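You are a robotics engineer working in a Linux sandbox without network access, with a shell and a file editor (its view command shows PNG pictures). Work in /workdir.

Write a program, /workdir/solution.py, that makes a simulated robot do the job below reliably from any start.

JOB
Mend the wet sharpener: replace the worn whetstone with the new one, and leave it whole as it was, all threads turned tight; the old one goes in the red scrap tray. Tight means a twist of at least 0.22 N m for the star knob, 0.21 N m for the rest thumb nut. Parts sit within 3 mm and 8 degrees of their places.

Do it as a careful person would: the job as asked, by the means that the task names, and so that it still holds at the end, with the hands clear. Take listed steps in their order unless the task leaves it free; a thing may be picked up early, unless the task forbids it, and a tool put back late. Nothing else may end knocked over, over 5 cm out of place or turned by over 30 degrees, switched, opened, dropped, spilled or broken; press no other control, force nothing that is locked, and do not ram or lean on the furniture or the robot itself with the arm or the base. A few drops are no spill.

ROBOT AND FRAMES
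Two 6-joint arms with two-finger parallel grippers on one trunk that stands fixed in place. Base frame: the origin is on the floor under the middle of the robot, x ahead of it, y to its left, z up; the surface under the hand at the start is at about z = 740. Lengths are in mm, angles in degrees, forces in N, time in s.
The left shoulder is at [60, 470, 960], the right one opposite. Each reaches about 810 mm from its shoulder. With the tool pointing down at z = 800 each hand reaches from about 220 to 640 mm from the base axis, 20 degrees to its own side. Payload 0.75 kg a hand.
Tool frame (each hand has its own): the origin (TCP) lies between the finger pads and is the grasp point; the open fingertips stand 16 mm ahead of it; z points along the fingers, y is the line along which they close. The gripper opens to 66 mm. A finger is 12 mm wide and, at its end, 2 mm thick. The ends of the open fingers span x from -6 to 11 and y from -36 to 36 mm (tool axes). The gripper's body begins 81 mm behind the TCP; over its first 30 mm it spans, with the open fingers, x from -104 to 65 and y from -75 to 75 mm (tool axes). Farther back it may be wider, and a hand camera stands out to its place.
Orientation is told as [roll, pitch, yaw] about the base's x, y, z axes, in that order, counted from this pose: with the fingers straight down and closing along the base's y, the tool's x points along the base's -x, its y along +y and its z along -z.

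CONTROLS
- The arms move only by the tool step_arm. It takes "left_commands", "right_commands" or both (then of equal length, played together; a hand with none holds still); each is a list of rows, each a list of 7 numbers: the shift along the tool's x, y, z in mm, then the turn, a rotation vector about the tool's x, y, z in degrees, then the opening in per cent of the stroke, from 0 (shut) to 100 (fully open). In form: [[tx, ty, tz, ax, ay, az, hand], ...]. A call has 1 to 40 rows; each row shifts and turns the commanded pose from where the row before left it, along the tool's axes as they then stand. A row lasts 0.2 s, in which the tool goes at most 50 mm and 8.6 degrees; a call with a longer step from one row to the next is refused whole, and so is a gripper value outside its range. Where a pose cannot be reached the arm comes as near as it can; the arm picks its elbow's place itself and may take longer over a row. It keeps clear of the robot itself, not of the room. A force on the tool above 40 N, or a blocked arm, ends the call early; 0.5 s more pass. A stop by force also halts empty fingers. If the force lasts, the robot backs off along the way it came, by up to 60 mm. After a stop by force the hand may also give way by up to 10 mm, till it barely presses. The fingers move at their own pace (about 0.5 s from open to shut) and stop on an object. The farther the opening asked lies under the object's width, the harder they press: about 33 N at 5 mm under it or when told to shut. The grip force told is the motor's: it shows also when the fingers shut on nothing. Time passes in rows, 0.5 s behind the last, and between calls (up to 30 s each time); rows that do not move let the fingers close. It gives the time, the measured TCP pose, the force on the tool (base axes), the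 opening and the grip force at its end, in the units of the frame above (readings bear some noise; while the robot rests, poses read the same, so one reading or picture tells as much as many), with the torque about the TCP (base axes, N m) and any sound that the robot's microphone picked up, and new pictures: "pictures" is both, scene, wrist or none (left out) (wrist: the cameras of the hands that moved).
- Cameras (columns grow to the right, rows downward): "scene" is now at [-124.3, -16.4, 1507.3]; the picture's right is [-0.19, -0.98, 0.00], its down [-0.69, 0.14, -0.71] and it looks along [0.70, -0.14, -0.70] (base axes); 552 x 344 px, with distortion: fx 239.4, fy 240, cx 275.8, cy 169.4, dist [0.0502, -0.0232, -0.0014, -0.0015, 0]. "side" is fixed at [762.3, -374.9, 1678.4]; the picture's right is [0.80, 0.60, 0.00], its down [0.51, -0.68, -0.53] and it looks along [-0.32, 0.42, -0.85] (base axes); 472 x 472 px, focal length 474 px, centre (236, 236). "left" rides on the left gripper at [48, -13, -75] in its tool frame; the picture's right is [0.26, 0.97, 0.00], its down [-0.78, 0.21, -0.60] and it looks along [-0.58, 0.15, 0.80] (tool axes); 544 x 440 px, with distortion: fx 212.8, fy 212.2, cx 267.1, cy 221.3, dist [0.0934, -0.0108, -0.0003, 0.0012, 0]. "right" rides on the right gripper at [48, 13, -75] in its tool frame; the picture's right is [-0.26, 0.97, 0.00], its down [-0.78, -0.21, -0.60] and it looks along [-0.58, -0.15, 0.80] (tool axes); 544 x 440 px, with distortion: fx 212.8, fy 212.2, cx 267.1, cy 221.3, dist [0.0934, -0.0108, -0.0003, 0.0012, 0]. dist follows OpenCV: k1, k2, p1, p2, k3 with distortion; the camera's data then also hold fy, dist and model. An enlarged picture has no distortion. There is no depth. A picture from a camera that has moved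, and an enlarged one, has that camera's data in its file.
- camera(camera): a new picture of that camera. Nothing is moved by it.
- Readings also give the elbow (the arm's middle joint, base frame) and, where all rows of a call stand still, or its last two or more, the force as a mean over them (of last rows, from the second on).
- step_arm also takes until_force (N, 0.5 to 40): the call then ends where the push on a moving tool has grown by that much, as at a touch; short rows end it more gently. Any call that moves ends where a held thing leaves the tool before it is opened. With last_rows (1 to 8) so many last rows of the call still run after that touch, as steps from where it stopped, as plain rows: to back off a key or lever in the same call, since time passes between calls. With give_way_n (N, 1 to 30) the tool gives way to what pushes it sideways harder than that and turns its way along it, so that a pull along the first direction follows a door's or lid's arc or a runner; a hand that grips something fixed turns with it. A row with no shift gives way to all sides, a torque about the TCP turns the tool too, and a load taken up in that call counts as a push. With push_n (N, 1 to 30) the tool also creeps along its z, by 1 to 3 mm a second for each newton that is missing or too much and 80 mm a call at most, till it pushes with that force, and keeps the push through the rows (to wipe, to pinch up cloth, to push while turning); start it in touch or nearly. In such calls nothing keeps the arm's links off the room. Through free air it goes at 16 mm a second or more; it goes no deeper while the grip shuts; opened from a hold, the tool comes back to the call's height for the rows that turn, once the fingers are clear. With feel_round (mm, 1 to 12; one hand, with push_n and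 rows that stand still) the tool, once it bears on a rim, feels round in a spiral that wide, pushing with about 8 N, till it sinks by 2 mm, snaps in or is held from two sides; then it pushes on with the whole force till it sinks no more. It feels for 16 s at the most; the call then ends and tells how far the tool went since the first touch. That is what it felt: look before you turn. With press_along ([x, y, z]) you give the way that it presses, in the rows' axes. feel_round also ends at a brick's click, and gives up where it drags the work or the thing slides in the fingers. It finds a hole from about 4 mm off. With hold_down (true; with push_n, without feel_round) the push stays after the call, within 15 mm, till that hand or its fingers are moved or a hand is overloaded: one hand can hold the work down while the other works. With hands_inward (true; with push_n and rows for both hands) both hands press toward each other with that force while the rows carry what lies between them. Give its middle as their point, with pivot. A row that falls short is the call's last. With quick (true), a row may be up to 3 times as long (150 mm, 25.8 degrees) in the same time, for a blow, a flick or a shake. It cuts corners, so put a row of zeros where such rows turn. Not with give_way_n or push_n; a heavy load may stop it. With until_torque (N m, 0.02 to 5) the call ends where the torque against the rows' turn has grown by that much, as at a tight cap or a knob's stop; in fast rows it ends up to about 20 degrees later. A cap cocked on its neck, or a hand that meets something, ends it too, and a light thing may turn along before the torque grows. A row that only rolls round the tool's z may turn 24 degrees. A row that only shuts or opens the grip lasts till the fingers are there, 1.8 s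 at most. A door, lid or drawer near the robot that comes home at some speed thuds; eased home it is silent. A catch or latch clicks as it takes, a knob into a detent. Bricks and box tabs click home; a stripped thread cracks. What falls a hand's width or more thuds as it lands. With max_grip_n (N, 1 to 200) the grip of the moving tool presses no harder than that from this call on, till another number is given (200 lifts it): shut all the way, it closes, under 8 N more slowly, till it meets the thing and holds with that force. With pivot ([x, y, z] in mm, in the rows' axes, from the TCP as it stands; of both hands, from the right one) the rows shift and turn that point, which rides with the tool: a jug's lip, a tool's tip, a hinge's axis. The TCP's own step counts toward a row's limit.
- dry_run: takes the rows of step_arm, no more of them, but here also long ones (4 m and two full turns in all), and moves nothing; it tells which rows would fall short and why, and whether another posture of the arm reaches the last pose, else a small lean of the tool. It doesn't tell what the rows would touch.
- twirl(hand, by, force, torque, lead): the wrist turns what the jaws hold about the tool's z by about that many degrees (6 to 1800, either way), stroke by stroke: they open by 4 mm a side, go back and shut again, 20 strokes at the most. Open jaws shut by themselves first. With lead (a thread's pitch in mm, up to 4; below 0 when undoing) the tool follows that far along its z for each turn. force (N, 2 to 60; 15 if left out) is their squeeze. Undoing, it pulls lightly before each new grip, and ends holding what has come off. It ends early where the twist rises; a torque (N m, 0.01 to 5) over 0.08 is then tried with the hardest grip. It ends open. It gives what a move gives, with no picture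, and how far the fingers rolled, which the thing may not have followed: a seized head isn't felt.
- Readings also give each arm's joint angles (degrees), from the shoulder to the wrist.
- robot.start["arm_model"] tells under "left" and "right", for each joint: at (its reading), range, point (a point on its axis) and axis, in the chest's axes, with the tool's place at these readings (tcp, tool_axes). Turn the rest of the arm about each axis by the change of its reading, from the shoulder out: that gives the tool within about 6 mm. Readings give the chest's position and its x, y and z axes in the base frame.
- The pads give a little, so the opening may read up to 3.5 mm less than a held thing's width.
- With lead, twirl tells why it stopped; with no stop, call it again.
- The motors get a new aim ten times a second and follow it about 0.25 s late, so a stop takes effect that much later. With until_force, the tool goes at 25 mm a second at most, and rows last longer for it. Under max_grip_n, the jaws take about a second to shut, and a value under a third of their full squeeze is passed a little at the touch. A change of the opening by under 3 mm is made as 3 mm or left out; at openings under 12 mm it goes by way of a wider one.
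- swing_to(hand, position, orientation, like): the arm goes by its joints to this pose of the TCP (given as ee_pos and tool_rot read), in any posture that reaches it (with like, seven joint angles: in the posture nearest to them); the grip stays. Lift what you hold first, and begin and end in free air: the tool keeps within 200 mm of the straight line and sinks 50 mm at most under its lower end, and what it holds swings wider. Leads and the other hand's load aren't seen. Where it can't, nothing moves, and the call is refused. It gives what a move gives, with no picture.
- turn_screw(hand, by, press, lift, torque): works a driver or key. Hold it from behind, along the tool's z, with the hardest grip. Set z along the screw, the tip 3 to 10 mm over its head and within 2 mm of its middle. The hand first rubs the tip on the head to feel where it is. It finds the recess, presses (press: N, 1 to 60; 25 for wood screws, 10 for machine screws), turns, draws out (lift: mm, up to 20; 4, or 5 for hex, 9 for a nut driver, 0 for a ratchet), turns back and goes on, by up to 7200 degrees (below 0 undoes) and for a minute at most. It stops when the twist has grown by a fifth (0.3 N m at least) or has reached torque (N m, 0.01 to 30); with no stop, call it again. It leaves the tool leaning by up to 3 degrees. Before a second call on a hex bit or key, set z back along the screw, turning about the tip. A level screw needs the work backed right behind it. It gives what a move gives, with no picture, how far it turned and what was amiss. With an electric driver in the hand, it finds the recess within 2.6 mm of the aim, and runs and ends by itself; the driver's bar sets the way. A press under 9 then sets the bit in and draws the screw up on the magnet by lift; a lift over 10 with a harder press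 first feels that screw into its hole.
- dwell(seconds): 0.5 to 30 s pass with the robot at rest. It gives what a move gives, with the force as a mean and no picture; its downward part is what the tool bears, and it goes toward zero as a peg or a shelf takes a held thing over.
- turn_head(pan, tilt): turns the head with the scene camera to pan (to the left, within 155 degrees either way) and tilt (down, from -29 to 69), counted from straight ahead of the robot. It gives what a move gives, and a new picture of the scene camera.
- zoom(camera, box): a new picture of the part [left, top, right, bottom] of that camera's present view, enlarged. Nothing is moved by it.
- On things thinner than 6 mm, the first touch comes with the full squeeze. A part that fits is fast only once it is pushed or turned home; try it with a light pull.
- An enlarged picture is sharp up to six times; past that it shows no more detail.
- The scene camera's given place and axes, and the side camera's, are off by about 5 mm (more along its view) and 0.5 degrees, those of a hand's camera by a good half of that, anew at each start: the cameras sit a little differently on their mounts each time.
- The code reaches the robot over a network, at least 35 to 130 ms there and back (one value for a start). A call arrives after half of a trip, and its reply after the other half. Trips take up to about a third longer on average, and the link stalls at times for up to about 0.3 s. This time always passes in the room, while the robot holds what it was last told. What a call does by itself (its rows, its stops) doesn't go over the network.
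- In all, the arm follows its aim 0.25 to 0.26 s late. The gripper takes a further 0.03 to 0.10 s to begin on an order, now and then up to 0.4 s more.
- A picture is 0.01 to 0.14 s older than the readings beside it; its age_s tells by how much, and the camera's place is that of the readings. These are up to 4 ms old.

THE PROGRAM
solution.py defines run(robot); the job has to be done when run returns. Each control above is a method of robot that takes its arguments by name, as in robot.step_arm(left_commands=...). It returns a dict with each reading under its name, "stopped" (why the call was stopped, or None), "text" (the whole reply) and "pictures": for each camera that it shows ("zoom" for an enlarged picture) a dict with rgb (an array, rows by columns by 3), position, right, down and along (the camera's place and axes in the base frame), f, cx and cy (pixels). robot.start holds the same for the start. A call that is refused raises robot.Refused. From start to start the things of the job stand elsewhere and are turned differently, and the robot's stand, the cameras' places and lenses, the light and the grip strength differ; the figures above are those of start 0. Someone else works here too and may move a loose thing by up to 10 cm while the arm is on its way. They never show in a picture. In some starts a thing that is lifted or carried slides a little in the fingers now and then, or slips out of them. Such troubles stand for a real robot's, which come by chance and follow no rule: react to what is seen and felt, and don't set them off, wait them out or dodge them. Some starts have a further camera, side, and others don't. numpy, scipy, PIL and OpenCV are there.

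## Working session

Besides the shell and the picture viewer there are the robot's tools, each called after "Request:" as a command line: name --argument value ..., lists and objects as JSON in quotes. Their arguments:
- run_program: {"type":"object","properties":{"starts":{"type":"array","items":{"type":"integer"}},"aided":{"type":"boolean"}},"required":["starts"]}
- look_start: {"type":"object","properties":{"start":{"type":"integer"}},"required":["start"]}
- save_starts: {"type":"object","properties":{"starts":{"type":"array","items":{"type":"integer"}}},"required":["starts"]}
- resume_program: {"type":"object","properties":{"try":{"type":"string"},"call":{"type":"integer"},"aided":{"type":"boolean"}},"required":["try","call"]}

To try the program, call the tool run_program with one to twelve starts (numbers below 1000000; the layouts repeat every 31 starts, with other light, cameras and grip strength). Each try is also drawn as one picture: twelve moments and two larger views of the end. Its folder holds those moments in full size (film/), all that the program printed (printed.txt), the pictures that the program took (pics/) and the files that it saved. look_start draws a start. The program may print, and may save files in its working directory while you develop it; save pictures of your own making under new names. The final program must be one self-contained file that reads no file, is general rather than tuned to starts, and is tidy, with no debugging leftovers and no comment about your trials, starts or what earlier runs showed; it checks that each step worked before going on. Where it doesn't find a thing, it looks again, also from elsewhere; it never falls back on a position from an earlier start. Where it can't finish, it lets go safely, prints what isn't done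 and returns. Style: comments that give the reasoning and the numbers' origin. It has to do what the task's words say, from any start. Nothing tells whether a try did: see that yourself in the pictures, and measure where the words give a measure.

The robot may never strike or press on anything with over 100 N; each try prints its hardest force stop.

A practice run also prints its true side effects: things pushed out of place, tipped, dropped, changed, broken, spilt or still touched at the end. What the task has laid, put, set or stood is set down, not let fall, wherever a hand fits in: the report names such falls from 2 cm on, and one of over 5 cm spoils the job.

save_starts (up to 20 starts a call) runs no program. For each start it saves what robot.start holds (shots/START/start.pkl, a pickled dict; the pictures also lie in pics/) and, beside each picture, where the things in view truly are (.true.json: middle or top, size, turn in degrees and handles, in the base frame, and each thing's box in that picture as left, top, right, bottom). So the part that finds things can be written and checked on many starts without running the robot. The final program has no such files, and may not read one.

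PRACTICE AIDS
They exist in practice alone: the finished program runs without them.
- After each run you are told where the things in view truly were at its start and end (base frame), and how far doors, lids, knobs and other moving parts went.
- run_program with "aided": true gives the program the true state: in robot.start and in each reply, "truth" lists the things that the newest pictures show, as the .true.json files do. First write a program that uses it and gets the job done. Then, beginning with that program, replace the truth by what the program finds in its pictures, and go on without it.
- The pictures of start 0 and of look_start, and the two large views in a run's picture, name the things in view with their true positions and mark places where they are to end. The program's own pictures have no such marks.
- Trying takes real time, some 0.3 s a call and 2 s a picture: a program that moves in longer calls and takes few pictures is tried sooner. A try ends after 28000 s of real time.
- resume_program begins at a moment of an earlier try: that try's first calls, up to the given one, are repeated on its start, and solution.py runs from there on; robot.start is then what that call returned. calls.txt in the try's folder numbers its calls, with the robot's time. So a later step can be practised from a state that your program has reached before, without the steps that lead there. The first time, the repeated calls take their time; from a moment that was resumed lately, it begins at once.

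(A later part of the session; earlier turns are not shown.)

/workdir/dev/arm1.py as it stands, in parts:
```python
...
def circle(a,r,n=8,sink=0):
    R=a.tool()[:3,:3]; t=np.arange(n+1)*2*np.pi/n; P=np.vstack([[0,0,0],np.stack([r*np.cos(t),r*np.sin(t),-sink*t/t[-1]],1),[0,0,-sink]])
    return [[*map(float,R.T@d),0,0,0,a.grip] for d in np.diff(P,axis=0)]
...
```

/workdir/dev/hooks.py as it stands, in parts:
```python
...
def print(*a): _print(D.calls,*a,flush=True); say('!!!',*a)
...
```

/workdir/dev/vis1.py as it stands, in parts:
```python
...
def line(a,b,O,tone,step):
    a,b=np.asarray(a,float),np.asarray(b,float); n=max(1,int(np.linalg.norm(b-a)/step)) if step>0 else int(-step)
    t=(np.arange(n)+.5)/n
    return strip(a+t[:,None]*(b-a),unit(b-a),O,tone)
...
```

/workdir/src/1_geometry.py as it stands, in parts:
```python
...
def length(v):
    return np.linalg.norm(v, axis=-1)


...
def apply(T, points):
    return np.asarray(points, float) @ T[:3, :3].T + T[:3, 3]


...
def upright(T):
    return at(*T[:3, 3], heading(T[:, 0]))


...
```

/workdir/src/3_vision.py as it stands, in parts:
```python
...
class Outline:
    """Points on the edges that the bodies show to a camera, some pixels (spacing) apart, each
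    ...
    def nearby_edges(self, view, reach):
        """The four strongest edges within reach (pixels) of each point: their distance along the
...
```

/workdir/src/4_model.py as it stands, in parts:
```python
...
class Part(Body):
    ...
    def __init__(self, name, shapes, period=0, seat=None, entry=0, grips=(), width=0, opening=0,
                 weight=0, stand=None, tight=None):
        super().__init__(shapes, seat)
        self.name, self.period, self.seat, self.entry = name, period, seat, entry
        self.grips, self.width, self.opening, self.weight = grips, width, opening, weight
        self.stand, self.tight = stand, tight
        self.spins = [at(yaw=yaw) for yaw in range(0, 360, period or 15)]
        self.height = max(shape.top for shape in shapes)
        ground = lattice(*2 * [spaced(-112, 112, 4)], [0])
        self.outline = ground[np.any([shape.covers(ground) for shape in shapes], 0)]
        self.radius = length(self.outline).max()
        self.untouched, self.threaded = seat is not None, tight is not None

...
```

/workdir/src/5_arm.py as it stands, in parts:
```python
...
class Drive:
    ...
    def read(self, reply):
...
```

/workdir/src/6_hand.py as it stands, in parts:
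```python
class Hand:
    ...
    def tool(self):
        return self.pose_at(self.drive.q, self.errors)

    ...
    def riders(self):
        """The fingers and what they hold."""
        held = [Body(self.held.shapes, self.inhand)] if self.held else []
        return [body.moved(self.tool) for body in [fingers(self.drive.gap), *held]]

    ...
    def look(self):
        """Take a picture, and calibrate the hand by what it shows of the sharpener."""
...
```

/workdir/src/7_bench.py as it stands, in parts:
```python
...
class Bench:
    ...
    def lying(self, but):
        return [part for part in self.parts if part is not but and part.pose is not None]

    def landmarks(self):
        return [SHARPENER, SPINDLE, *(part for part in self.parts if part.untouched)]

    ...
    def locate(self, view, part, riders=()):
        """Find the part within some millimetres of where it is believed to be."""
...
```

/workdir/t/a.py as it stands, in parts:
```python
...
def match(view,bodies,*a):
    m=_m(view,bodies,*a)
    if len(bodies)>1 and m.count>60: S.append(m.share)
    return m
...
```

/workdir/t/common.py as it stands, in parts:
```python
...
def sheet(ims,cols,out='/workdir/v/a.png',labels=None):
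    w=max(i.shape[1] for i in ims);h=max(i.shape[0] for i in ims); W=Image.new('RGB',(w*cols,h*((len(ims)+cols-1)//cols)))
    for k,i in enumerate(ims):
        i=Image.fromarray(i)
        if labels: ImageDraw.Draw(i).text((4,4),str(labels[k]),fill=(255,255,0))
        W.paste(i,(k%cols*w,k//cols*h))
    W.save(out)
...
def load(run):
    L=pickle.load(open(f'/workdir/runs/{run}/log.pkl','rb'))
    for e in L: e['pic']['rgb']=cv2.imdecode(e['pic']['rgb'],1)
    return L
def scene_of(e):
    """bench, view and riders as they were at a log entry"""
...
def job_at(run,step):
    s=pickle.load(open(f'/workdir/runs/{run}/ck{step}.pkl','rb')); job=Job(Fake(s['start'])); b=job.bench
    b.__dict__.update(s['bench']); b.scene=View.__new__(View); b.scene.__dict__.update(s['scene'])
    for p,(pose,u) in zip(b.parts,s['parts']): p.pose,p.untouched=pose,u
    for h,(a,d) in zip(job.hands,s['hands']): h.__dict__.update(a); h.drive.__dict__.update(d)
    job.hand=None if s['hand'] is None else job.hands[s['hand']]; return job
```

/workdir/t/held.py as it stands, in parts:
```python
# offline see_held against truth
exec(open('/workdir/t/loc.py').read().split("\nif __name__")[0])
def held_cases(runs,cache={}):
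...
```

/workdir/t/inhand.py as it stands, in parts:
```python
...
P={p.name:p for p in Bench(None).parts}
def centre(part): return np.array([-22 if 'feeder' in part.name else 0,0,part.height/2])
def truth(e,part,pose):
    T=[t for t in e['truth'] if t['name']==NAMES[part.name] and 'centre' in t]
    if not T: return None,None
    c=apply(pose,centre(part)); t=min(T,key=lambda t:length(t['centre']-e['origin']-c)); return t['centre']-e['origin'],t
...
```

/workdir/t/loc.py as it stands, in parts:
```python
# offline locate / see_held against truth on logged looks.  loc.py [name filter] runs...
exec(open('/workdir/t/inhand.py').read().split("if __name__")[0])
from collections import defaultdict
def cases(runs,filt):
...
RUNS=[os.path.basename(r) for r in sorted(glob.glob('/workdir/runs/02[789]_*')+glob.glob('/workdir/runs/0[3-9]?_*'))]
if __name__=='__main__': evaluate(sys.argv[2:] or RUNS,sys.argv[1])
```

```bash
cd /workdir && grep -n "=====\|!!!" runs/030_start37/dbg.txt | head -60; grep -n "===== 17" -A70 runs/030_start37/dbg.txt | cut -c1-220 | head -120
```

```text
1:   0 ===== 0 find the sharpener t 0 wall 0 cpu 0
2:   4 ===== 1 find the scrap tray t 12.9 wall 19 cpu 3
4:   6 ===== 2 find the new stone t 12.9 wall 49 cpu 15
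6:   8 ===== 3 calibrate the left hand t 12.9 wall 58 cpu 17
14:  14 ===== 4 calibrate the right hand t 46.5 wall 83 cpu 17
23:  21 ===== 5 take off the drip feeder t 68.0 wall 111 cpu 18
43:  54 ===== 6 take off the left thumb nut t 124.1 wall 195 cpu 19
75: 158 ===== 7 take off the right thumb nut t 287.6 wall 473 cpu 21
105: 250 ===== 8 take off the tool rest t 431.3 wall 714 cpu 26
126: 278 ===== 9 take off the star knob t 477.2 wall 779 cpu 33
154: 371 ===== 10 take off the stone flange t 625.5 wall 1012 cpu 35
174: 401 ===== 11 put the worn stone in the scrap tray t 668.1 wall 1080 cpu 36
194: 427 ===== 12 fit the new stone t 707.6 wall 1136 cpu 36
222: 471 ===== 13 fit the stone flange t 771.1 wall 1234 cpu 37
245: 505 ===== 14 fit and tighten the star knob t 819.5 wall 1310 cpu 38
281: 595 ===== 15 fit the tool rest t 968.0 wall 1584 cpu 39
303: 628 ===== 16 fit and tighten the right thumb nut t 1010.5 wall 1645 cpu 40
349: 720 !!! Trying to fit and tighten the right thumb nut: it is not tight on its seat.
364: 743 !!! Trying to fit and tighten the right thumb nut: it is not tight on its seat.
379: 769 ===== 17 fit and tighten the left thumb nut t 1212.9 wall 2031 cpu 42
463: 943 !!! Trying to fit and tighten the left thumb nut: it does not go down into its place.
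554:1127 !!! Trying to fit and tighten the left thumb nut: it does not go down into its place.
648:1325 !!! Trying to fit and tighten the left thumb nut: it does not go down into its place.
740:1488 !!! Trying to fit and tighten the left thumb nut: it does not go down into its place.
828:1633 !!! Trying to fit and tighten the left thumb nut: it does not go down into its place.
917:1774 !!! Trying to fit and tighten the left thumb nut: it does not go down into its place.
918:1774 !!! Giving up: no attempt worked. Not done: fit and tighten the left thumb nut; fit the drip feeder.
919:1774 ===== None let go t 2300.8 wall 5128 cpu 58
930:1786 !!! END t 2326.3 wall 5173 cpu 58
379: 769 ===== 17 fit and tighten the left thumb nut t 1212.9 wall 2031 cpu 42
380- 771   travel [ -90. -268.   49.] tilt 6 yaw 60 miss [ 0.29  0.32  1.47  0.1  -0.21 -0.31] bias [ 0.11  0.14 -0.    0.12  0.26 -1.22] play [ 0.01  0.02  0.09 -0.12  0.07  0.07]
381- 772   look r 0.9 19 innov [-1.1   0.91  0.28  0.22  0.11 -0.22] at [ -92. -272.   37.]
382- 772   seen left thumb nut 0.96 48 [ -92.52 -271.85    0.36] err [-0.6 -0.8  0.4] yaw 135.1/107.0 tilt 0.3/0
383- 773   settle 1 tol 1.5 [-0.46  0.15 -4.48] -> [-0.6   0.06  0.32  0.19 -0.11  0.18]
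384- 775   slide True 13:(-0.1,1.0,0.2) 4:(0.4,0.6,0.3) rot [ 0.17 -0.02  0.07] F [0.7, -0.2, 1.8]
385- 776   look r 0.0 0 innov [0. 0. 0. 0. 0. 0.] at [ -93. -272.   14.]
386- 776   seen left thumb nut 0.9 52 [ -92.81 -272.      0.53] err [-0.8 -1.   0.5] yaw 135.1/107.0 tilt 0.2/0
387- 779   settle 3 tol 0.9 [ 0.15 -0.02 -3.32] -> [ 0.01 -0.36 -0.17 -0.01 -0.07  0.1 ]
388- 781   took left thumb nut 27.2 32.8 [ 2.39  0.   21.82]
389- 783   slide True 4:(-0.4,-0.0,0.4) 7:(0.6,0.8,1.0) rot [ 0.18 -0.1   0.06] F [0.0, 0.1, -2.5]
390- 785   travel [-46.  91. 172.] tilt 6 yaw -75 miss [ 4.75  0.7  -0.92 -0.01 -0.16 -0.17] bias [ 0.24 -0.35  0.57  0.23  0.15 -0.96] play [ 0.01  0.01  0.1  -0.11  0.03 -0.01]
391- 786   look r 0.83 138 innov [-0.38  1.47 -2.89 -0.89 -0.37  0.39] at [-53.  94. 154.]
392- 786   held left thumb nut 0.54 30 [-0.95 -0.08 -0.26  0.01  0.46 -0.  ]  err [0.4 0.4 2. ] yaw -0.2/-28.0 tilt 1.0/1
393- 787   settle 1 tol 1.5 [  5.71   1.51 -11.97] -> [ 1.47  0.12 -0.23 -0.19 -0.14  0.18]
394- 788   look r 0.9 131 innov [-1.01  1.21 -3.02 -1.02  0.18  0.39] at [-48.  94. 144.]
395- 788   held left thumb nut 0.62 35 [-0.03 -0.01  0.01  0.04  0.04  0.03]  err [0.6 0.2 2.7] yaw -0.3/-28.0 tilt 0.5/1
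396- 789   settle 1 tol 0.8 [ 1.47  0.78 -2.68] -> [ 0.54 -0.12 -0.17 -0.09  0.13  0.13]
397- 796   slide False 10:(-0.9,-1.4,-0.1) 7:(0.1,-0.0,1.7) 4:(-0.8,-0.8,-2.1) 1:(-0.6,-0.2,-1.9) -2:(-0.7,-0.3,-4.7) rot [-0.38  0.26  0.1 ] F [2.7, 0.9, 10.8]
398- 799   slide True 4:(-0.4,-0.2,-1.0) 8:(-0.6,-0.6,-1.3) 12:(-0.4,-0.5,0.1) rot [-0.05  0.03 -0.05] F [-4.3, -5.8, -0.9]
399- 800   look r 0.83 116 innov [-0.47  1.53 -2.48 -0.87  0.43  0.22] at [-45.  96. 140.]
400- 800   held left thumb nut 0.51 30 [ 0.72 -0.4  -0.12 -0.12 -0.24 -0.09]  err [ 0.2 -0.2  4.1] yaw -0.1/-28.0 tilt 0.6/0 BAD
401- 802   settle 2 tol 0.8 [-1.25 -1.91  0.95] -> [ 0.53  0.55  1.4   0.24 -0.15  0.03]
402- 809   slide False 10:(0.4,0.3,-1.2) 7:(-0.3,-0.3,2.8) 4:(-0.6,-0.7,0.0) 1:(-0.5,-0.7,-3.0) -2:(-0.7,-0.9,-5.6) rot [-0.42  0.29  0.14] F [1.1, 2.0, 11.3]
403- 812   slide True 4:(0.4,0.5,1.5) 7:(0.1,0.1,-0.1) 11:(-0.1,-0.1,-0.4) rot [-0.12  0.06  0.07] F [-5.4, -5.9, -1.3]
404- 813   look r 0.81 117 innov [ 0.41  0.05 -2.45 -0.74  0.76 -0.25] at [-46.  97. 141.]
405- 813   held left thumb nut 0.54 32 [-0.03  0.01 -0.1  -0.02 -0.   -0.02]  err [0.5 0.8 5.2] yaw -0.2/-29.0 tilt 0.9/0 BAD
406- 814   settle 1 tol 0.8 [-1.88 -0.6  -0.18] -> [ 0.12  0.39  0.02 -0.09  0.08  0.13]
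407- 820   slide False 10:(-0.9,-0.5,-2.2) 7:(-0.9,0.4,2.1) 4:(-0.8,0.5,-0.8) 1:(-0.9,0.4,-3.7) rot [-0.11  0.21  0.18] F [5.0, 5.2, 2.4]
408- 823   slide True 5:(-1.1,-1.7,-3.8) 10:(-0.0,0.5,2.0) rot [ 0.24 -0.08  0.05] F [6.0, 7.4, -0.3]
409- 824   settle 1 tol 1.5 [-0.23 -1.87  1.03] -> [ 1.27 -0.2   0.48 -0.2  -0.11  0.18]
410- 825   look r 0.83 120 innov [ 0.14  0.75 -1.83 -0.57  0.62 -0.09] at [-47.  95. 141.]
411- 825   held left thumb nut 0.56 33 [-0.26 -0.02 -0.02 -0.05  0.18 -0.04]  err [1.2 0.7 5.1] yaw -0.2/-29.0 tilt 0.9/1 BAD
412- 826   settle 1 tol 0.8 [ 0.13 -1.17 -0.09] -> [ 0.19 -0.17 -0.95 -0.08  0.02  0.04]
413- 832   slide False 10:(-0.2,-1.6,4.4) 7:(-0.4,-1.8,1.4) 4:(-0.3,-1.8,-1.5) 1:(-0.4,-1.8,-4.2) rot [-0.54  0.3   0.02] F [-0.7, -0.5, 5.7]
414- 835   slide True 5:(-0.5,-0.9,-3.3) 9:(0.3,-0.0,2.3) rot [-0.01 -0.01  0.1 ] F [5.8, 6.8, -0.5]
415- 836   settle 1 tol 1.5 [-1.67 -0.82  1.34] -> [ 0.19 -0.4  -0.43 -0.13  0.2   0.14]
416- 837   look r 0.89 127 innov [-0.42  1.51 -0.1  -0.3  -0.04  0.39] at [-48.  94. 145.]
417- 837   held left thumb nut 0.5 29 [-0.12  0.23  0.1   0.12  0.06  0.09]  err [ 0.9 -0.6  5.4] yaw -0.3/-29.0 tilt 0.3/0 BAD
418- 838   settle 1 tol 0.8 [-0.19  0.26 -3.44] -> [-0.57 -0.23 -0.22 -0.09  0.06  0.26]
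419- 844   slide False 10:(-1.5,-0.3,-0.4) 7:(-2.3,-0.2,1.6) 4:(-2.3,-0.2,-1.3) 1:(-2.4,-0.4,-4.0) rot [-0.48  0.48  0.22] F [4.3, 2.6, 8.6]
420- 847   slide True 5:(-0.0,-0.2,-0.8) 10:(0.2,0.4,-2.4) rot [ 0.17 -0.12 -0.07] F [4.6, 5.0, -0.5]
421- 848   settle 1 tol 1.5 [ 0.36  0.69 -3.44] -> [ 0.22 -1.3  -0.04 -0.18 -0.08 -0.01]
422- 849   look r 0.81 123 innov [ 0.19  0.56 -0.4  -0.26  0.31 -0.02] at [-45.  97. 148.]
423- 849   held left thumb nut 0.6 35 [-0.49  0.02  0.13  0.07  0.14  0.05]  err [ 1.7 -0.5  5.1] yaw 0.1/-29.0 tilt 1.3/1 BAD
424- 850   settle 1 tol 0.8 [-0.54 -1.37 -7.13] -> [ 0.37  0.54  1.79  0.16 -0.23  0.13]
425- 856   slide False 10:(-0.5,0.4,1.5) 7:(-0.6,0.5,-1.4) 4:(-0.3,0.7,-1.1) 1:(-0.3,0.6,-4.0) rot [-0.15  0.19  0.04] F [1.7, -0.1, 10.3]
426- 858   slide True 5:(1.1,1.0,2.2) 10:(-0.1,-0.3,1.4) rot [ 0.08 -0.05 -0.  ] F [4.9, 6.4, -0.9]
427- 862   settle 4 tol 1.5 [-2.36  2.49  0.41] -> [ 0.79 -0.47 -0.71 -0.15  0.14 -0.02]
428- 863   look r 0.86 121 innov [-1.23  0.83  1.32  0.07 -0.68  0.44] at [-48.  98. 142.]
429- 863   held left thumb nut 0.5 29 [ 1.11 -0.13  0.14 -0.2  -0.51 -0.15]  err [ 0.9 -0.2  3.6] yaw 0.0/-29.0 tilt 1.3/1
430- 864   settle 1 tol 0.8 [ 0.26 -1.42 -0.59] -> [-0.13 -0.33  0.12  0.17  0.01  0.  ]
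431- 868   slide False 10:(-0.9,-0.9,-3.1) 7:(-0.9,-1.0,-5.7) rot [-0.6   0.42  0.03] F [-2.7, -3.2, 4.5]
432- 869   slide True 2:(-0.1,-0.7,0.2) rot [-0.01 -0.1  -0.08] F [1.5, 2.5, -2.0]
433- 870   settle 1 tol 1.5 [ 0.39 -6.72 -0.78] -> [ 0.38  0.39  1.12  0.04 -0.05  0.01]
434- 871   look r 0.86 121 innov [ 0.56  0.13 -2.13 -0.43  0.75 -0.31] at [-47.  92. 144.]
435- 871   held left thumb nut 0.63 36 [-0.96  0.18 -0.18  0.2   0.48  0.15]  err [ 1.2 -1.1  4.7] yaw -0.0/-29.0 tilt 0.6/1 BAD
436- 875   settle 4 tol 0.8 [ 0.51  1.48 -2.66] -> [ 0.23 -0.35 -0.32 -0.05 -0.04 -0.08]
437- 881   slide False 10:(-0.2,-1.5,1.0) 7:(-0.4,-1.8,1.0) 4:(-0.4,-1.5,-1.2) 1:(-0.5,-1.7,-3.8) rot [-0.48  0.29 -0.03] F [-0.3, -0.2, 4.8]
438- 883   slide True 5:(-0.0,-0.1,2.8) 10:(-1.2,-0.9,-8.3) rot [-0.33  0.42 -0.05] F [-2.2, -2.3, -1.3]
439- 884   settle 1 tol 1.5 [-4.63  0.72 -9.27] -> [-0.49  0.48  0.3  -0.04  0.1   0.08]
440- 885   look r 0.87 123 innov [-0.18  1.23 -0.91 -0.28 -0.01  0.32] at [-48.  96. 144.]
441- 885   held left thumb nut 0.57 32 [0. 0. 0. 0. 0. 0.]  err [ 1.6 -1.3  5. ] yaw -0.2/-29.0 tilt 0.7/0 BAD
442- 892   settle 7 tol 0.8 [-0.94  0.09 -3.  ] -> [ 0.53  0.   -0.94 -0.05 -0.1   0.05]
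443- 895   slide False 10:(-0.8,-1.2,-4.0) rot [-0.45  0.34  0.08] F [1.1, 3.0, 7.4]
444- 896   slide True 1:(-0.0,0.1,0.8) rot [ 0.03 -0.04  0.02] F [2.3, 4.8, -0.9]
445- 897   settle 1 tol 1.5 [ 3.75 -2.79 -0.22] -> [ 1.04  0.32 -0.11  0.19 -0.12  0.18]
446- 898   look r 0.82 122 innov [ 0.7  -0.11 -0.81 -0.3   0.62 -0.33] at [-44.  93. 146.]
447- 898   held left thumb nut 0.64 36 [ 0.08  0.12  0.15  0.04 -0.09  0.03]  err [ 1.7 -0.9  5.8] yaw -0.3/-30.0 tilt 0.8/0 BAD
448- 899   settle 1 tol 0.8 [-0.52  0.96 -4.83] -> [-0.24 -0.62 -0.24 -0.18  0.1   0.16]
449- 905   slide False 10:(1.3,-0.3,2.8) 7:(1.0,-0.1,1.4) 4:(0.7,0.1,-1.3) 1:(0.3,-0.6,-4.4) rot [-0.28  0.2  -0.08] F [-2.2, -2.7, 7.4]
```

```bash
cd /workdir && sed -i 's/untouched/seated/g' src/*.py t/*.py dev/*.py && cat t/loc.py | head -50 && cat > t/replay2.py <<'EOF'
# replay with refitted parts as landmarks; reports errors of held parts over their seats
exec(open('/workdir/t/loc.py').read().split("\nif __name__")[0])
import re
STEP={'new stone':12,'stone flange':13,'star knob':14,'tool rest':15,'right thumb nut':16,'left thumb nut':17}
def replay(run,L,names,verbose=False):
    starts={int(m[2]):int(m[1]) for m in (re.match(r' *(\d+) ===== (\d+)',l) for l in open(f'/workdir/runs/{run}/dbg.txt')) if m}
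    job=job_at(run,3); b=job.bench; Q={p.name:p for p in b.parts}; out=[]; frozen={}; last={}
    for e in L:
        if e['kind']!='look' or e['call']>1300: continue
        h=job.hands[e['side']=='right']; d=h.drive; d.q,d.gap=e['q'],e['gap']; d.picture=lambda e=e:e['pic']
        for p in b.parts:
            p.pose,p.seated=e['parts'][p.name]
            if p.name in names and e['call']>starts.get(STEP[p.name]+1,1e9):
                p.pose=last[p.name].copy(); p.pose[2,3]=p.seat[2,3]; p.pose=upright(p.pose); p.seated=True
        h.held,h.inhand=Q.get(e['held']),e['inhand']
        v=h.look()
        for name in dict.fromkeys([s[0] for s in e.get('seen',[])]+([e['held']] if e['held'] else [])):
            p=Q[name]; held=name==e['held']
            if name=='scrap tray' or (e['held'] and not held): continue
            if not held:
                keep=p.pose; b.locate(v,p,h.riders()); last[name]=p.pose; p.pose=keep
            if e['call']<starts.get(13,1e9): continue
            pose=h.tool@h.inhand if held else p.pose
            c,t=truth(e,p,pose)
            if c is None or t['tilt']>3 or pose[2,3]<70: continue
            dd=c-apply(pose,centre(p))
            if length(dd)>10: continue
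            if held: err=apply(h.tool@e.get('inhand2',h.inhand),centre(p))-c
            else: err=apply(last[name],centre(p))-c
            out.append((STEP.get(name,18),held,*err))
            if verbose and length(err)>2.5: print('  ',run,e['call'],name,held,err.round(1))
    return out
if __name__=='__main__':
    runs=[r for r in RUNS if r[:3]=='030']; Ls={r:load(r) for r in runs}
    for names in eval(sys.argv[1]):
        print(names)
        o=np.array(sum((replay(r,Ls[r],names) for r in runs),[]),float)
        for s in range(13,19):
          for held in (1,0):
            r=o[(o[:,0]==s)&(o[:,1]==held)][:,2:]
            if len(r): print('  ',s,held,len(r),'mean',r.mean(0),'sd',r.std(0),'max',np.abs(r).max(0).round(1))
EOF
export OMP_NUM_THREADS=1; (time python t/replay2.py "[[],['tool rest','right thumb nut','left thumb nut']]" > /tmp/r1.txt 2>&1 &) ; time python t/replay2.py "[['tool rest','right thumb nut','left thumb nut','star knob','stone flange'],list(STEP)]"; sleep 5; cat /tmp/r1.txt
```

```text
# offline locate / see_held against truth on logged looks.  loc.py [name filter] runs...
exec(open('/workdir/t/inhand.py').read().split("if __name__")[0])
from collections import defaultdict
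def cases(runs,filt):
    for run in runs:
        for e in load(run):
            if e['kind']!='look' or not e['truth']: continue
            for name in dict.fromkeys(s[0] for s in e.get('seen',[])):
                if filt in name: yield run,e,name
def evaluate(runs,filt,verbose=True,cache={}):
    key=(tuple(runs),filt)
    if key not in cache: cache[key]=list(cases(runs,filt))
    R=defaultdict(list); rng=np.random.default_rng(1)
    for run,e,name in cache[key]:
        b,v,Q,riders=scene_of(e); p=Q[name]
        if e['held']: continue
        c,t=truth(e,p,p.pose)
        if c is None or t['tilt']>3: continue
        d=c-apply(p.pose,centre(p))
        if length(d)>12: continue
        p.pose=upright(at(*(d+rng.normal(0,1,3)))@p.pose)
        if p.period==72: p.pose=at(*p.pose[:3,3],t['yaw']+90-90+rng.normal(0,5))
        kind=name.replace('left ','').replace('right ','')+(' seat' if p.guided(p.pose) else ' stand')
        got=[]; old=Bench.accept
        def acc(part,pose,found,*a): got.append(found); return old(part,pose,found,*a)
        b.accept=acc; ok=b.locate(v,p,riders); err=apply(p.pose,centre(p))-c
        R[kind].append((*(err@e['tool'][:3,:3]),ok,got[-1].share,tilt(p.pose)))
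        if verbose and (not ok or length(err)>2.3): print('   ',run,e['call'],name,ok,[(round(g.share,2),int(g.count)) for g in got],err.round(1))
    for k,r in sorted(R.items()):
        r=np.array(r,float); g=r[r[:,3]>0]
        print(f"{k:20s} n {len(r):3d} fail {len(r)-len(g)} mean {g[:,:3].mean(0)} sd {g[:,:3].std(0)} max {np.abs(g[:,:3]).max(0).round(1)} share min {r[:,4].min():.2f} med {np.median(r[:,4]):.2f} tilt {g[:,5].max():.1f}")
RUNS=[os.path.basename(r) for r in sorted(glob.glob('/workdir/runs/02[789]_*')+glob.glob('/workdir/runs/0[3-9]?_*'))]
if __name__=='__main__': evaluate(sys.argv[2:] or RUNS,sys.argv[1])
['tool rest', 'right thumb nut', 'left thumb nut', 'star knob', 'stone flange']
   13 1 22 mean [ 0.63 -0.05 -0.54] sd [0.58 0.3  0.5 ] max [1.4 0.7 1.3]
   13 0 11 mean [ 0.48 -0.15 -0.54] sd [0.24 0.24 0.38] max [0.8 0.4 1. ]
   14 1 22 mean [-0.13 -0.02 -0.59] sd [0.39 0.27 0.48] max [0.9 0.5 1.6]
   14 0 57 mean [ 0.07 -0.12 -0.27] sd [0.28 0.38 0.77] max [0.8 1.1 3.2]
   15 1 28 mean [-0.1  -1.28  0.63] sd [0.34 1.89 0.87] max [0.8 4.7 2.3]
   15 0 11 mean [0.16 0.08 0.34] sd [0.22 0.6  0.56] max [0.5 1.2 1. ]
   16 1 25 mean [-0.55 -0.89 -0.53] sd [0.58 0.48 0.75] max [1.9 2.1 1.7]
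   16 0 47 mean [ 0.31 -0.34 -1.01] sd [0.22 0.14 0.67] max [0.6 0.6 2.9]
   17 1 58 mean [0.07 0.11 2.32] sd [0.36 0.91 2.33] max [0.8 2.3 6. ]
   17 0 30 mean [0.2  0.18 0.22] sd [0.17 0.24 0.51] max [0.5 0.7 1.5]
   18 1 23 mean [ 0.07 -0.27 -0.31] sd [0.51 0.48 0.54] max [1.1 1.2 1.5]
   18 0 10 mean [-0.07 -0.12 -0.6 ] sd [0.62 0.49 0.87] max [1.  0.9 2.4]
['new stone', 'stone flange', 'star knob', 'tool rest', 'right thumb nut', 'left thumb nut']
   13 1 22 mean [ 0.73  0.05 -0.62] sd [0.53 0.36 0.5 ] max [1.7 0.8 1.3]
   13 0 11 mean [ 0.53 -0.13 -0.64] sd [0.27 0.33 0.49] max [0.9 0.6 1.2]
   14 1 22 mean [-0.02  0.04 -0.67] sd [0.42 0.34 0.5 ] max [1.  0.9 1.8]
   14 0 57 mean [ 0.08 -0.08 -0.22] sd [0.27 0.38 0.75] max [0.7 1.1 3. ]
   15 1 28 mean [-0.1  -1.03  0.56] sd [0.33 1.83 0.84] max [0.8 4.4 2.2]
   15 0 11 mean [0.11 0.04 0.37] sd [0.24 0.62 0.51] max [0.5 1.1 1.1]
   16 1 25 mean [-0.67 -0.63 -0.47] sd [0.6  0.56 0.69] max [2.2 2.  1.6]
   16 0 47 mean [ 0.25 -0.24 -0.85] sd [0.18 0.14 0.62] max [0.5 0.6 2.1]
   17 1 58 mean [0.03 0.04 2.53] sd [0.37 0.86 2.66] max [1.  2.1 6.2]
   17 0 30 mean [ 0.18  0.13 -0.01] sd [0.16 0.23 0.59] max [0.5 0.7 1.4]
   18 1 23 mean [ 0.04 -0.28 -0.25] sd [0.55 0.46 0.55] max [1.1 1.2 1.5]
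   18 0 10 mean [-0.08 -0.11 -0.51] sd [0.62 0.47 0.95] max [1.  0.9 2.6]
[]
   13 1 22 mean [ 0.63 -0.05 -0.54] sd [0.58 0.3  0.5 ] max [1.4 0.7 1.3]
   13 0 11 mean [ 0.48 -0.15 -0.54] sd [0.24 0.24 0.38] max [0.8 0.4 1. ]
   14 1 22 mean [-0.12 -0.02 -0.63] sd [0.39 0.28 0.49] max [1.  0.6 1.7]
   14 0 57 mean [ 0.05 -0.13 -0.21] sd [0.28 0.41 0.75] max [0.7 1.1 3.2]
   15 1 28 mean [-0.27 -1.29  0.53] sd [0.35 1.85 0.81] max [0.9 4.6 2.1]
   15 0 11 mean [0.03 0.06 0.35] sd [0.21 0.65 0.56] max [0.4 1.2 1. ]
   16 1 25 mean [-0.52 -0.99 -0.16] sd [0.55 0.46 0.61] max [1.9 2.2 1.3]
   16 0 47 mean [ 0.33 -0.39 -1.25] sd [0.22 0.17 0.5 ] max [0.6 0.8 2.1]
   17 1 58 mean [ 0.89 -1.32  3.06] sd [0.71 1.28 2.23] max [1.9 3.5 5.8]
   17 0 30 mean [0.15 0.13 0.04] sd [0.15 0.2  0.49] max [0.4 0.5 1.1]
   18 1 23 mean [-0.13 -0.54 -0.38] sd [0.55 0.55 0.93] max [1.2 1.5 2.5]
   18 0 10 mean [-0.11 -0.16 -0.57] sd [0.61 0.46 0.83] max [1.  0.9 2.6]
['tool rest', 'right thumb nut', 'left thumb nut']
   13 1 22 mean [ 0.63 -0.05 -0.54] sd [0.58 0.3  0.5 ] max [1.4 0.7 1.3]
   13 0 11 mean [ 0.48 -0.15 -0.54] sd [0.24 0.24 0.38] max [0.8 0.4 1. ]
   14 1 22 mean [-0.12 -0.02 -0.63] sd [0.39 0.28 0.49] max [1.  0.6 1.7]
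   14 0 57 mean [ 0.05 -0.13 -0.21] sd [0.28 0.41 0.75] max [0.7 1.1 3.2]
   15 1 28 mean [-0.27 -1.29  0.53] sd [0.35 1.85 0.81] max [0.9 4.6 2.1]
   15 0 11 mean [0.03 0.06 0.35] sd [0.21 0.65 0.56] max [0.4 1.2 1. ]
   16 1 25 mean [-0.68 -0.89 -0.5 ] sd [0.56 0.52 0.78] max [1.9 2.2 1.7]
   16 0 47 mean [ 0.29 -0.33 -1.24] sd [0.24 0.13 0.57] max [0.6 0.6 2.5]
   17 1 58 mean [-0.02  0.09  2.81] sd [0.38 0.93 2.8 ] max [0.8 2.3 7. ]
   17 0 30 mean [ 0.16  0.13 -0.1 ] sd [0.14 0.23 0.51] max [0.4 0.6 1.8]
   18 1 23 mean [-0.08 -0.4  -0.03] sd [0.55 0.59 0.66] max [1.1 1.6 1.4]
   18 0 10 mean [-0.08 -0.13 -0.19] sd [0.6  0.46 0.96] max [1.  0.9 2.3]
real	2m0.076s
user	1m55.894s
sys	0m3.074s

real	2m5.518s
user	2m0.928s
sys	0m3.143s
```

```bash
cd /workdir && cat t/show.py | head -30; export OMP_NUM_THREADS=1; python t/show.py 030_start37 786 813 837 885 --cols 2
```

```text
# show.py RUN call... [--plain] [--zoom Z] [--crop x0,y0,x1,y1]
exec(open('/workdir/t/common.py').read())
import argparse
ap=argparse.ArgumentParser(); ap.add_argument('items',nargs='+'); ap.add_argument('--plain',action='store_true'); ap.add_argument('--zoom',type=float,default=1.5); ap.add_argument('--crop'); ap.add_argument('--cols',type=int,default=2)
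a=ap.parse_args(); ims=[];labels=[]
for it in a.items:
    if 'start' in it: L={e['call']:e for e in load(it)}; run_=it; continue
    e=L[int(it)]; b,v,P,riders=scene_of(e); rgb=e['pic']['rgb']; z=a.zoom
    im=cv2.resize(rgb,None,fx=z,fy=z,interpolation=cv2.INTER_CUBIC)
    if not a.plain:
        for name,pose,ok in e.get('seen',[]): P[name].pose=pose
        held=P.get(e.get('held'))
        im=draw(rgb,v,[SHARPENER,SPINDLE]+b.lying(held)+riders[1:],riders[:1],zoom=z,im=im)
    if a.crop: x0,y0,x1,y1=[int(z*int(c)) for c in a.crop.split(',')]; im=im[y0:y1,x0:x1]
    ims.append(np.ascontiguousarray(im)); labels.append(f'{run_} {it}')
sheet(ims,a.cols,labels=labels)
```

View /workdir/v/a.png

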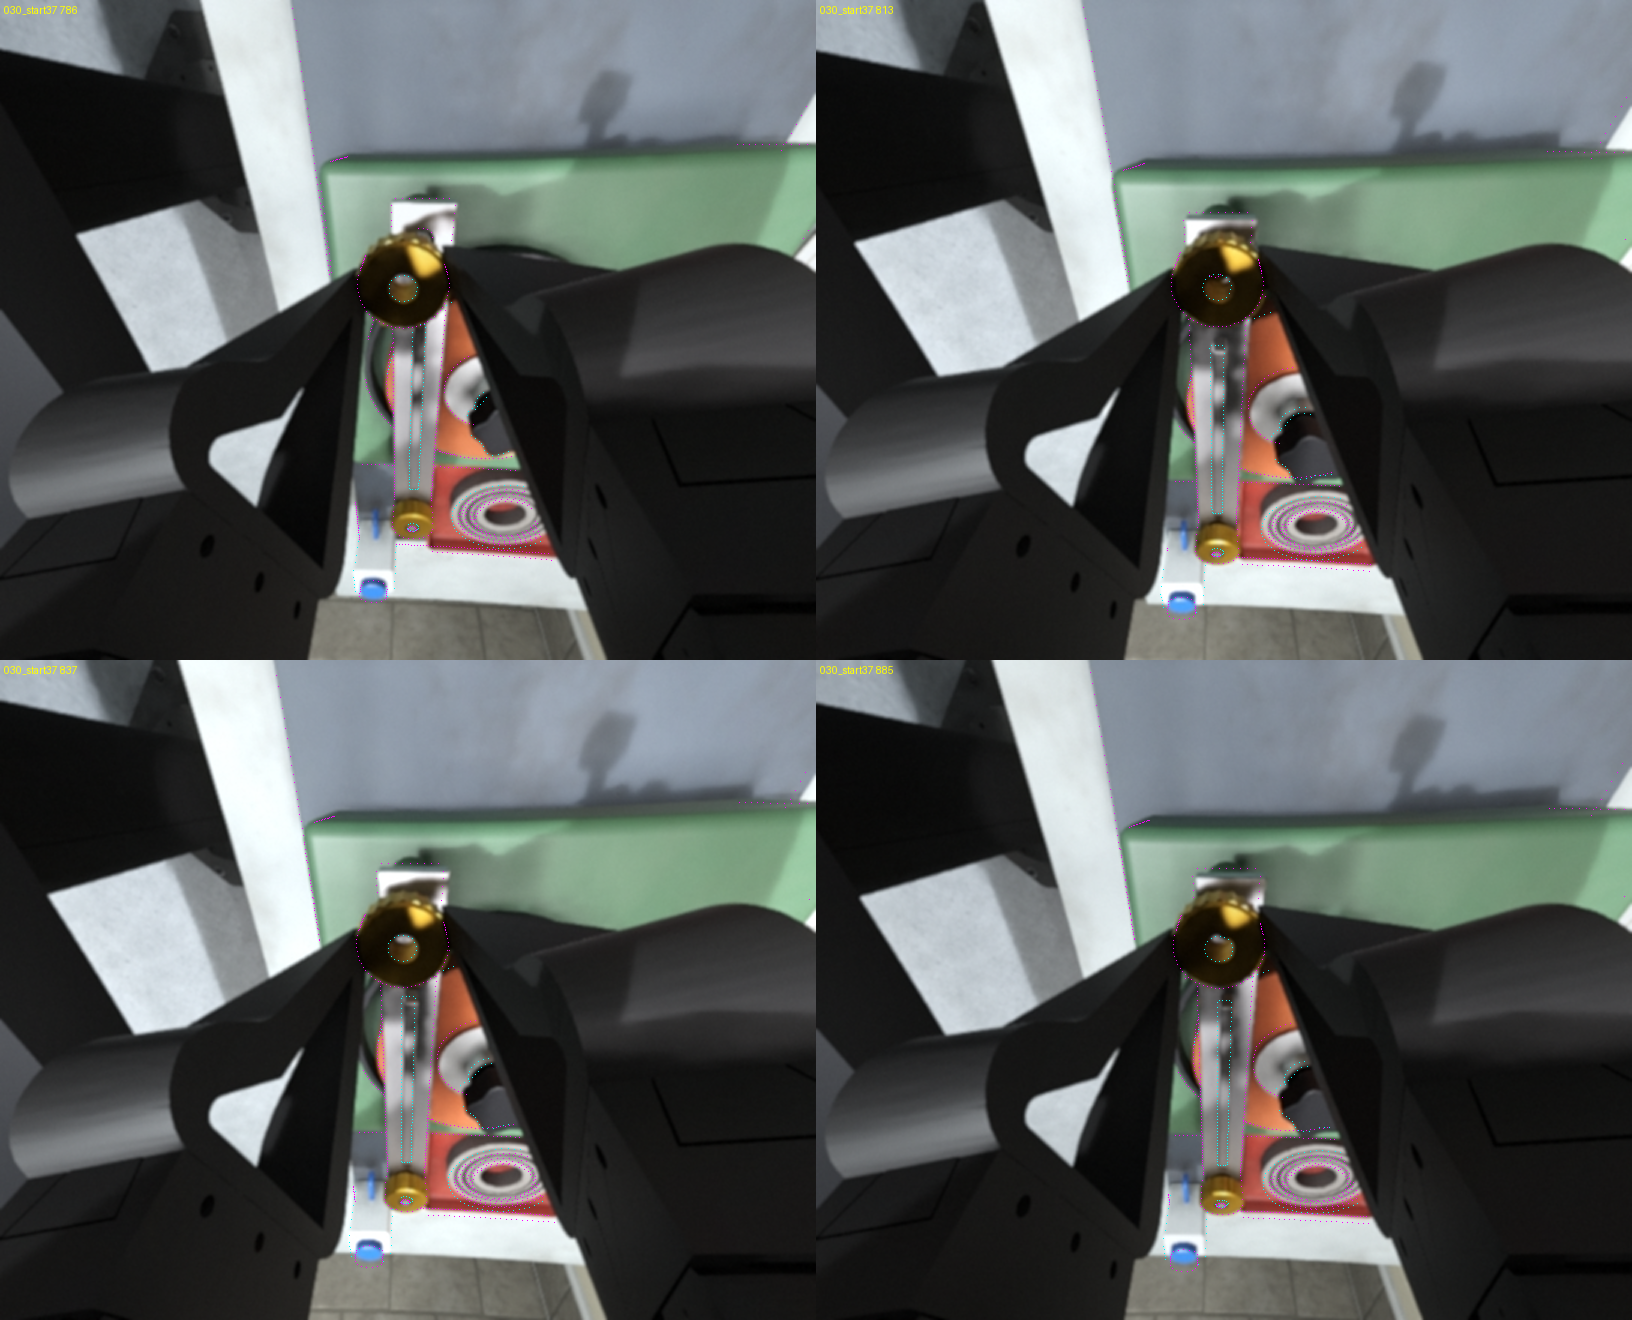

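```bash
cd /workdir && export OMP_NUM_THREADS=1; python t/show.py 030_start37 786 837 --cols 1 --zoom 4 --crop 170,60,544,200
```

```text
(no output)
```

View /workdir/v/a.png

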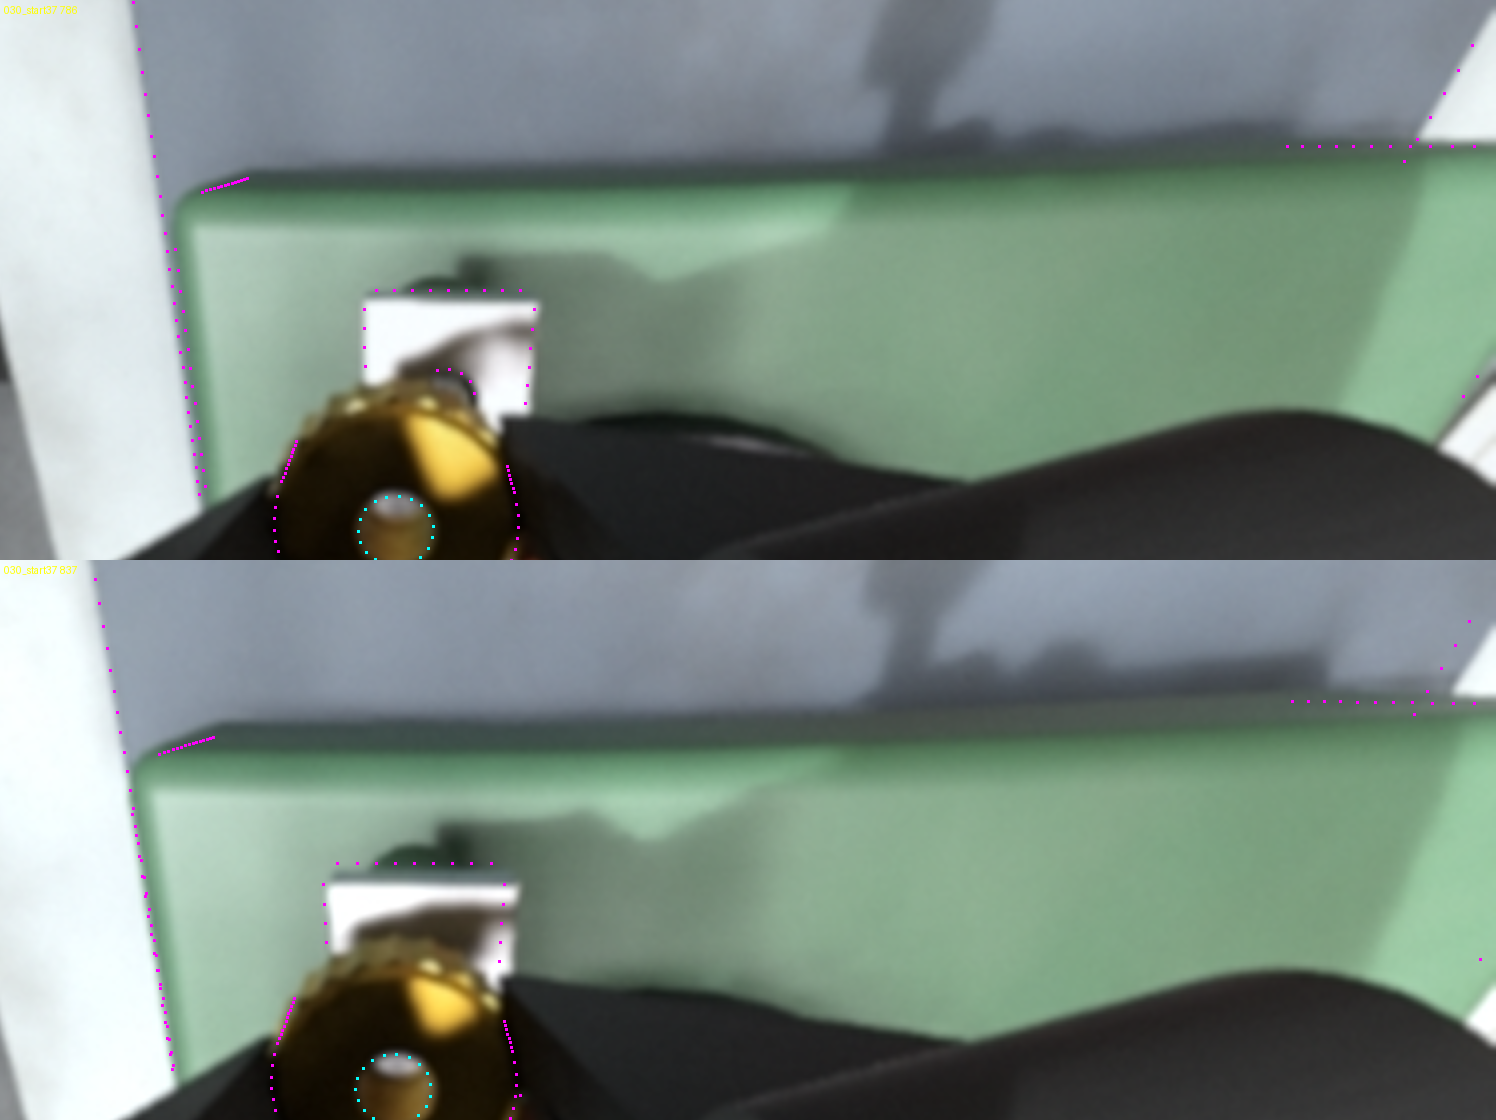

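```bash
cd /workdir && export OMP_NUM_THREADS=1; cat > t/resid.py <<'EOF'
# resid.py RUN call : landmarks' outline, with the residuals of the match as arrows
exec(open('/workdir/t/common.py').read())
L={e['call']:e for e in load(sys.argv[1])}; ims=[]
for c in sys.argv[2:]:
    e=L[int(c)]; b,v,P,riders=scene_of(e); lm=b.landmarks(); others=riders+[p for p in b.lying(P.get(e['held'])) if p not in lm]
    o=Outline(v,lm,others); d,w=o.nearby_edges(v,6); z=3
    im=cv2.resize(e['pic']['rgb'],None,fx=z,fy=z,interpolation=cv2.INTER_CUBIC)
    for p,n,dd,ww in zip(o.pixels,o.normals,d,w):
        k=np.argmax(ww*np.exp(-.5*(dd/3)**2)); a=((p+.5)*z).astype(int); q=((p+n*dd[k]+.5)*z).astype(int)
        if ww[k]>0: cv2.line(im,tuple(a.tolist()),tuple(q.tolist()),(255,255,0),1)
        cv2.circle(im,tuple(a.tolist()),1,(255,0,255),-1)
    ims.append(im)
sheet(ims,2 if len(ims)>1 else 1)
EOF
python t/resid.py 030_start37 786
```

```text
(no output)
```

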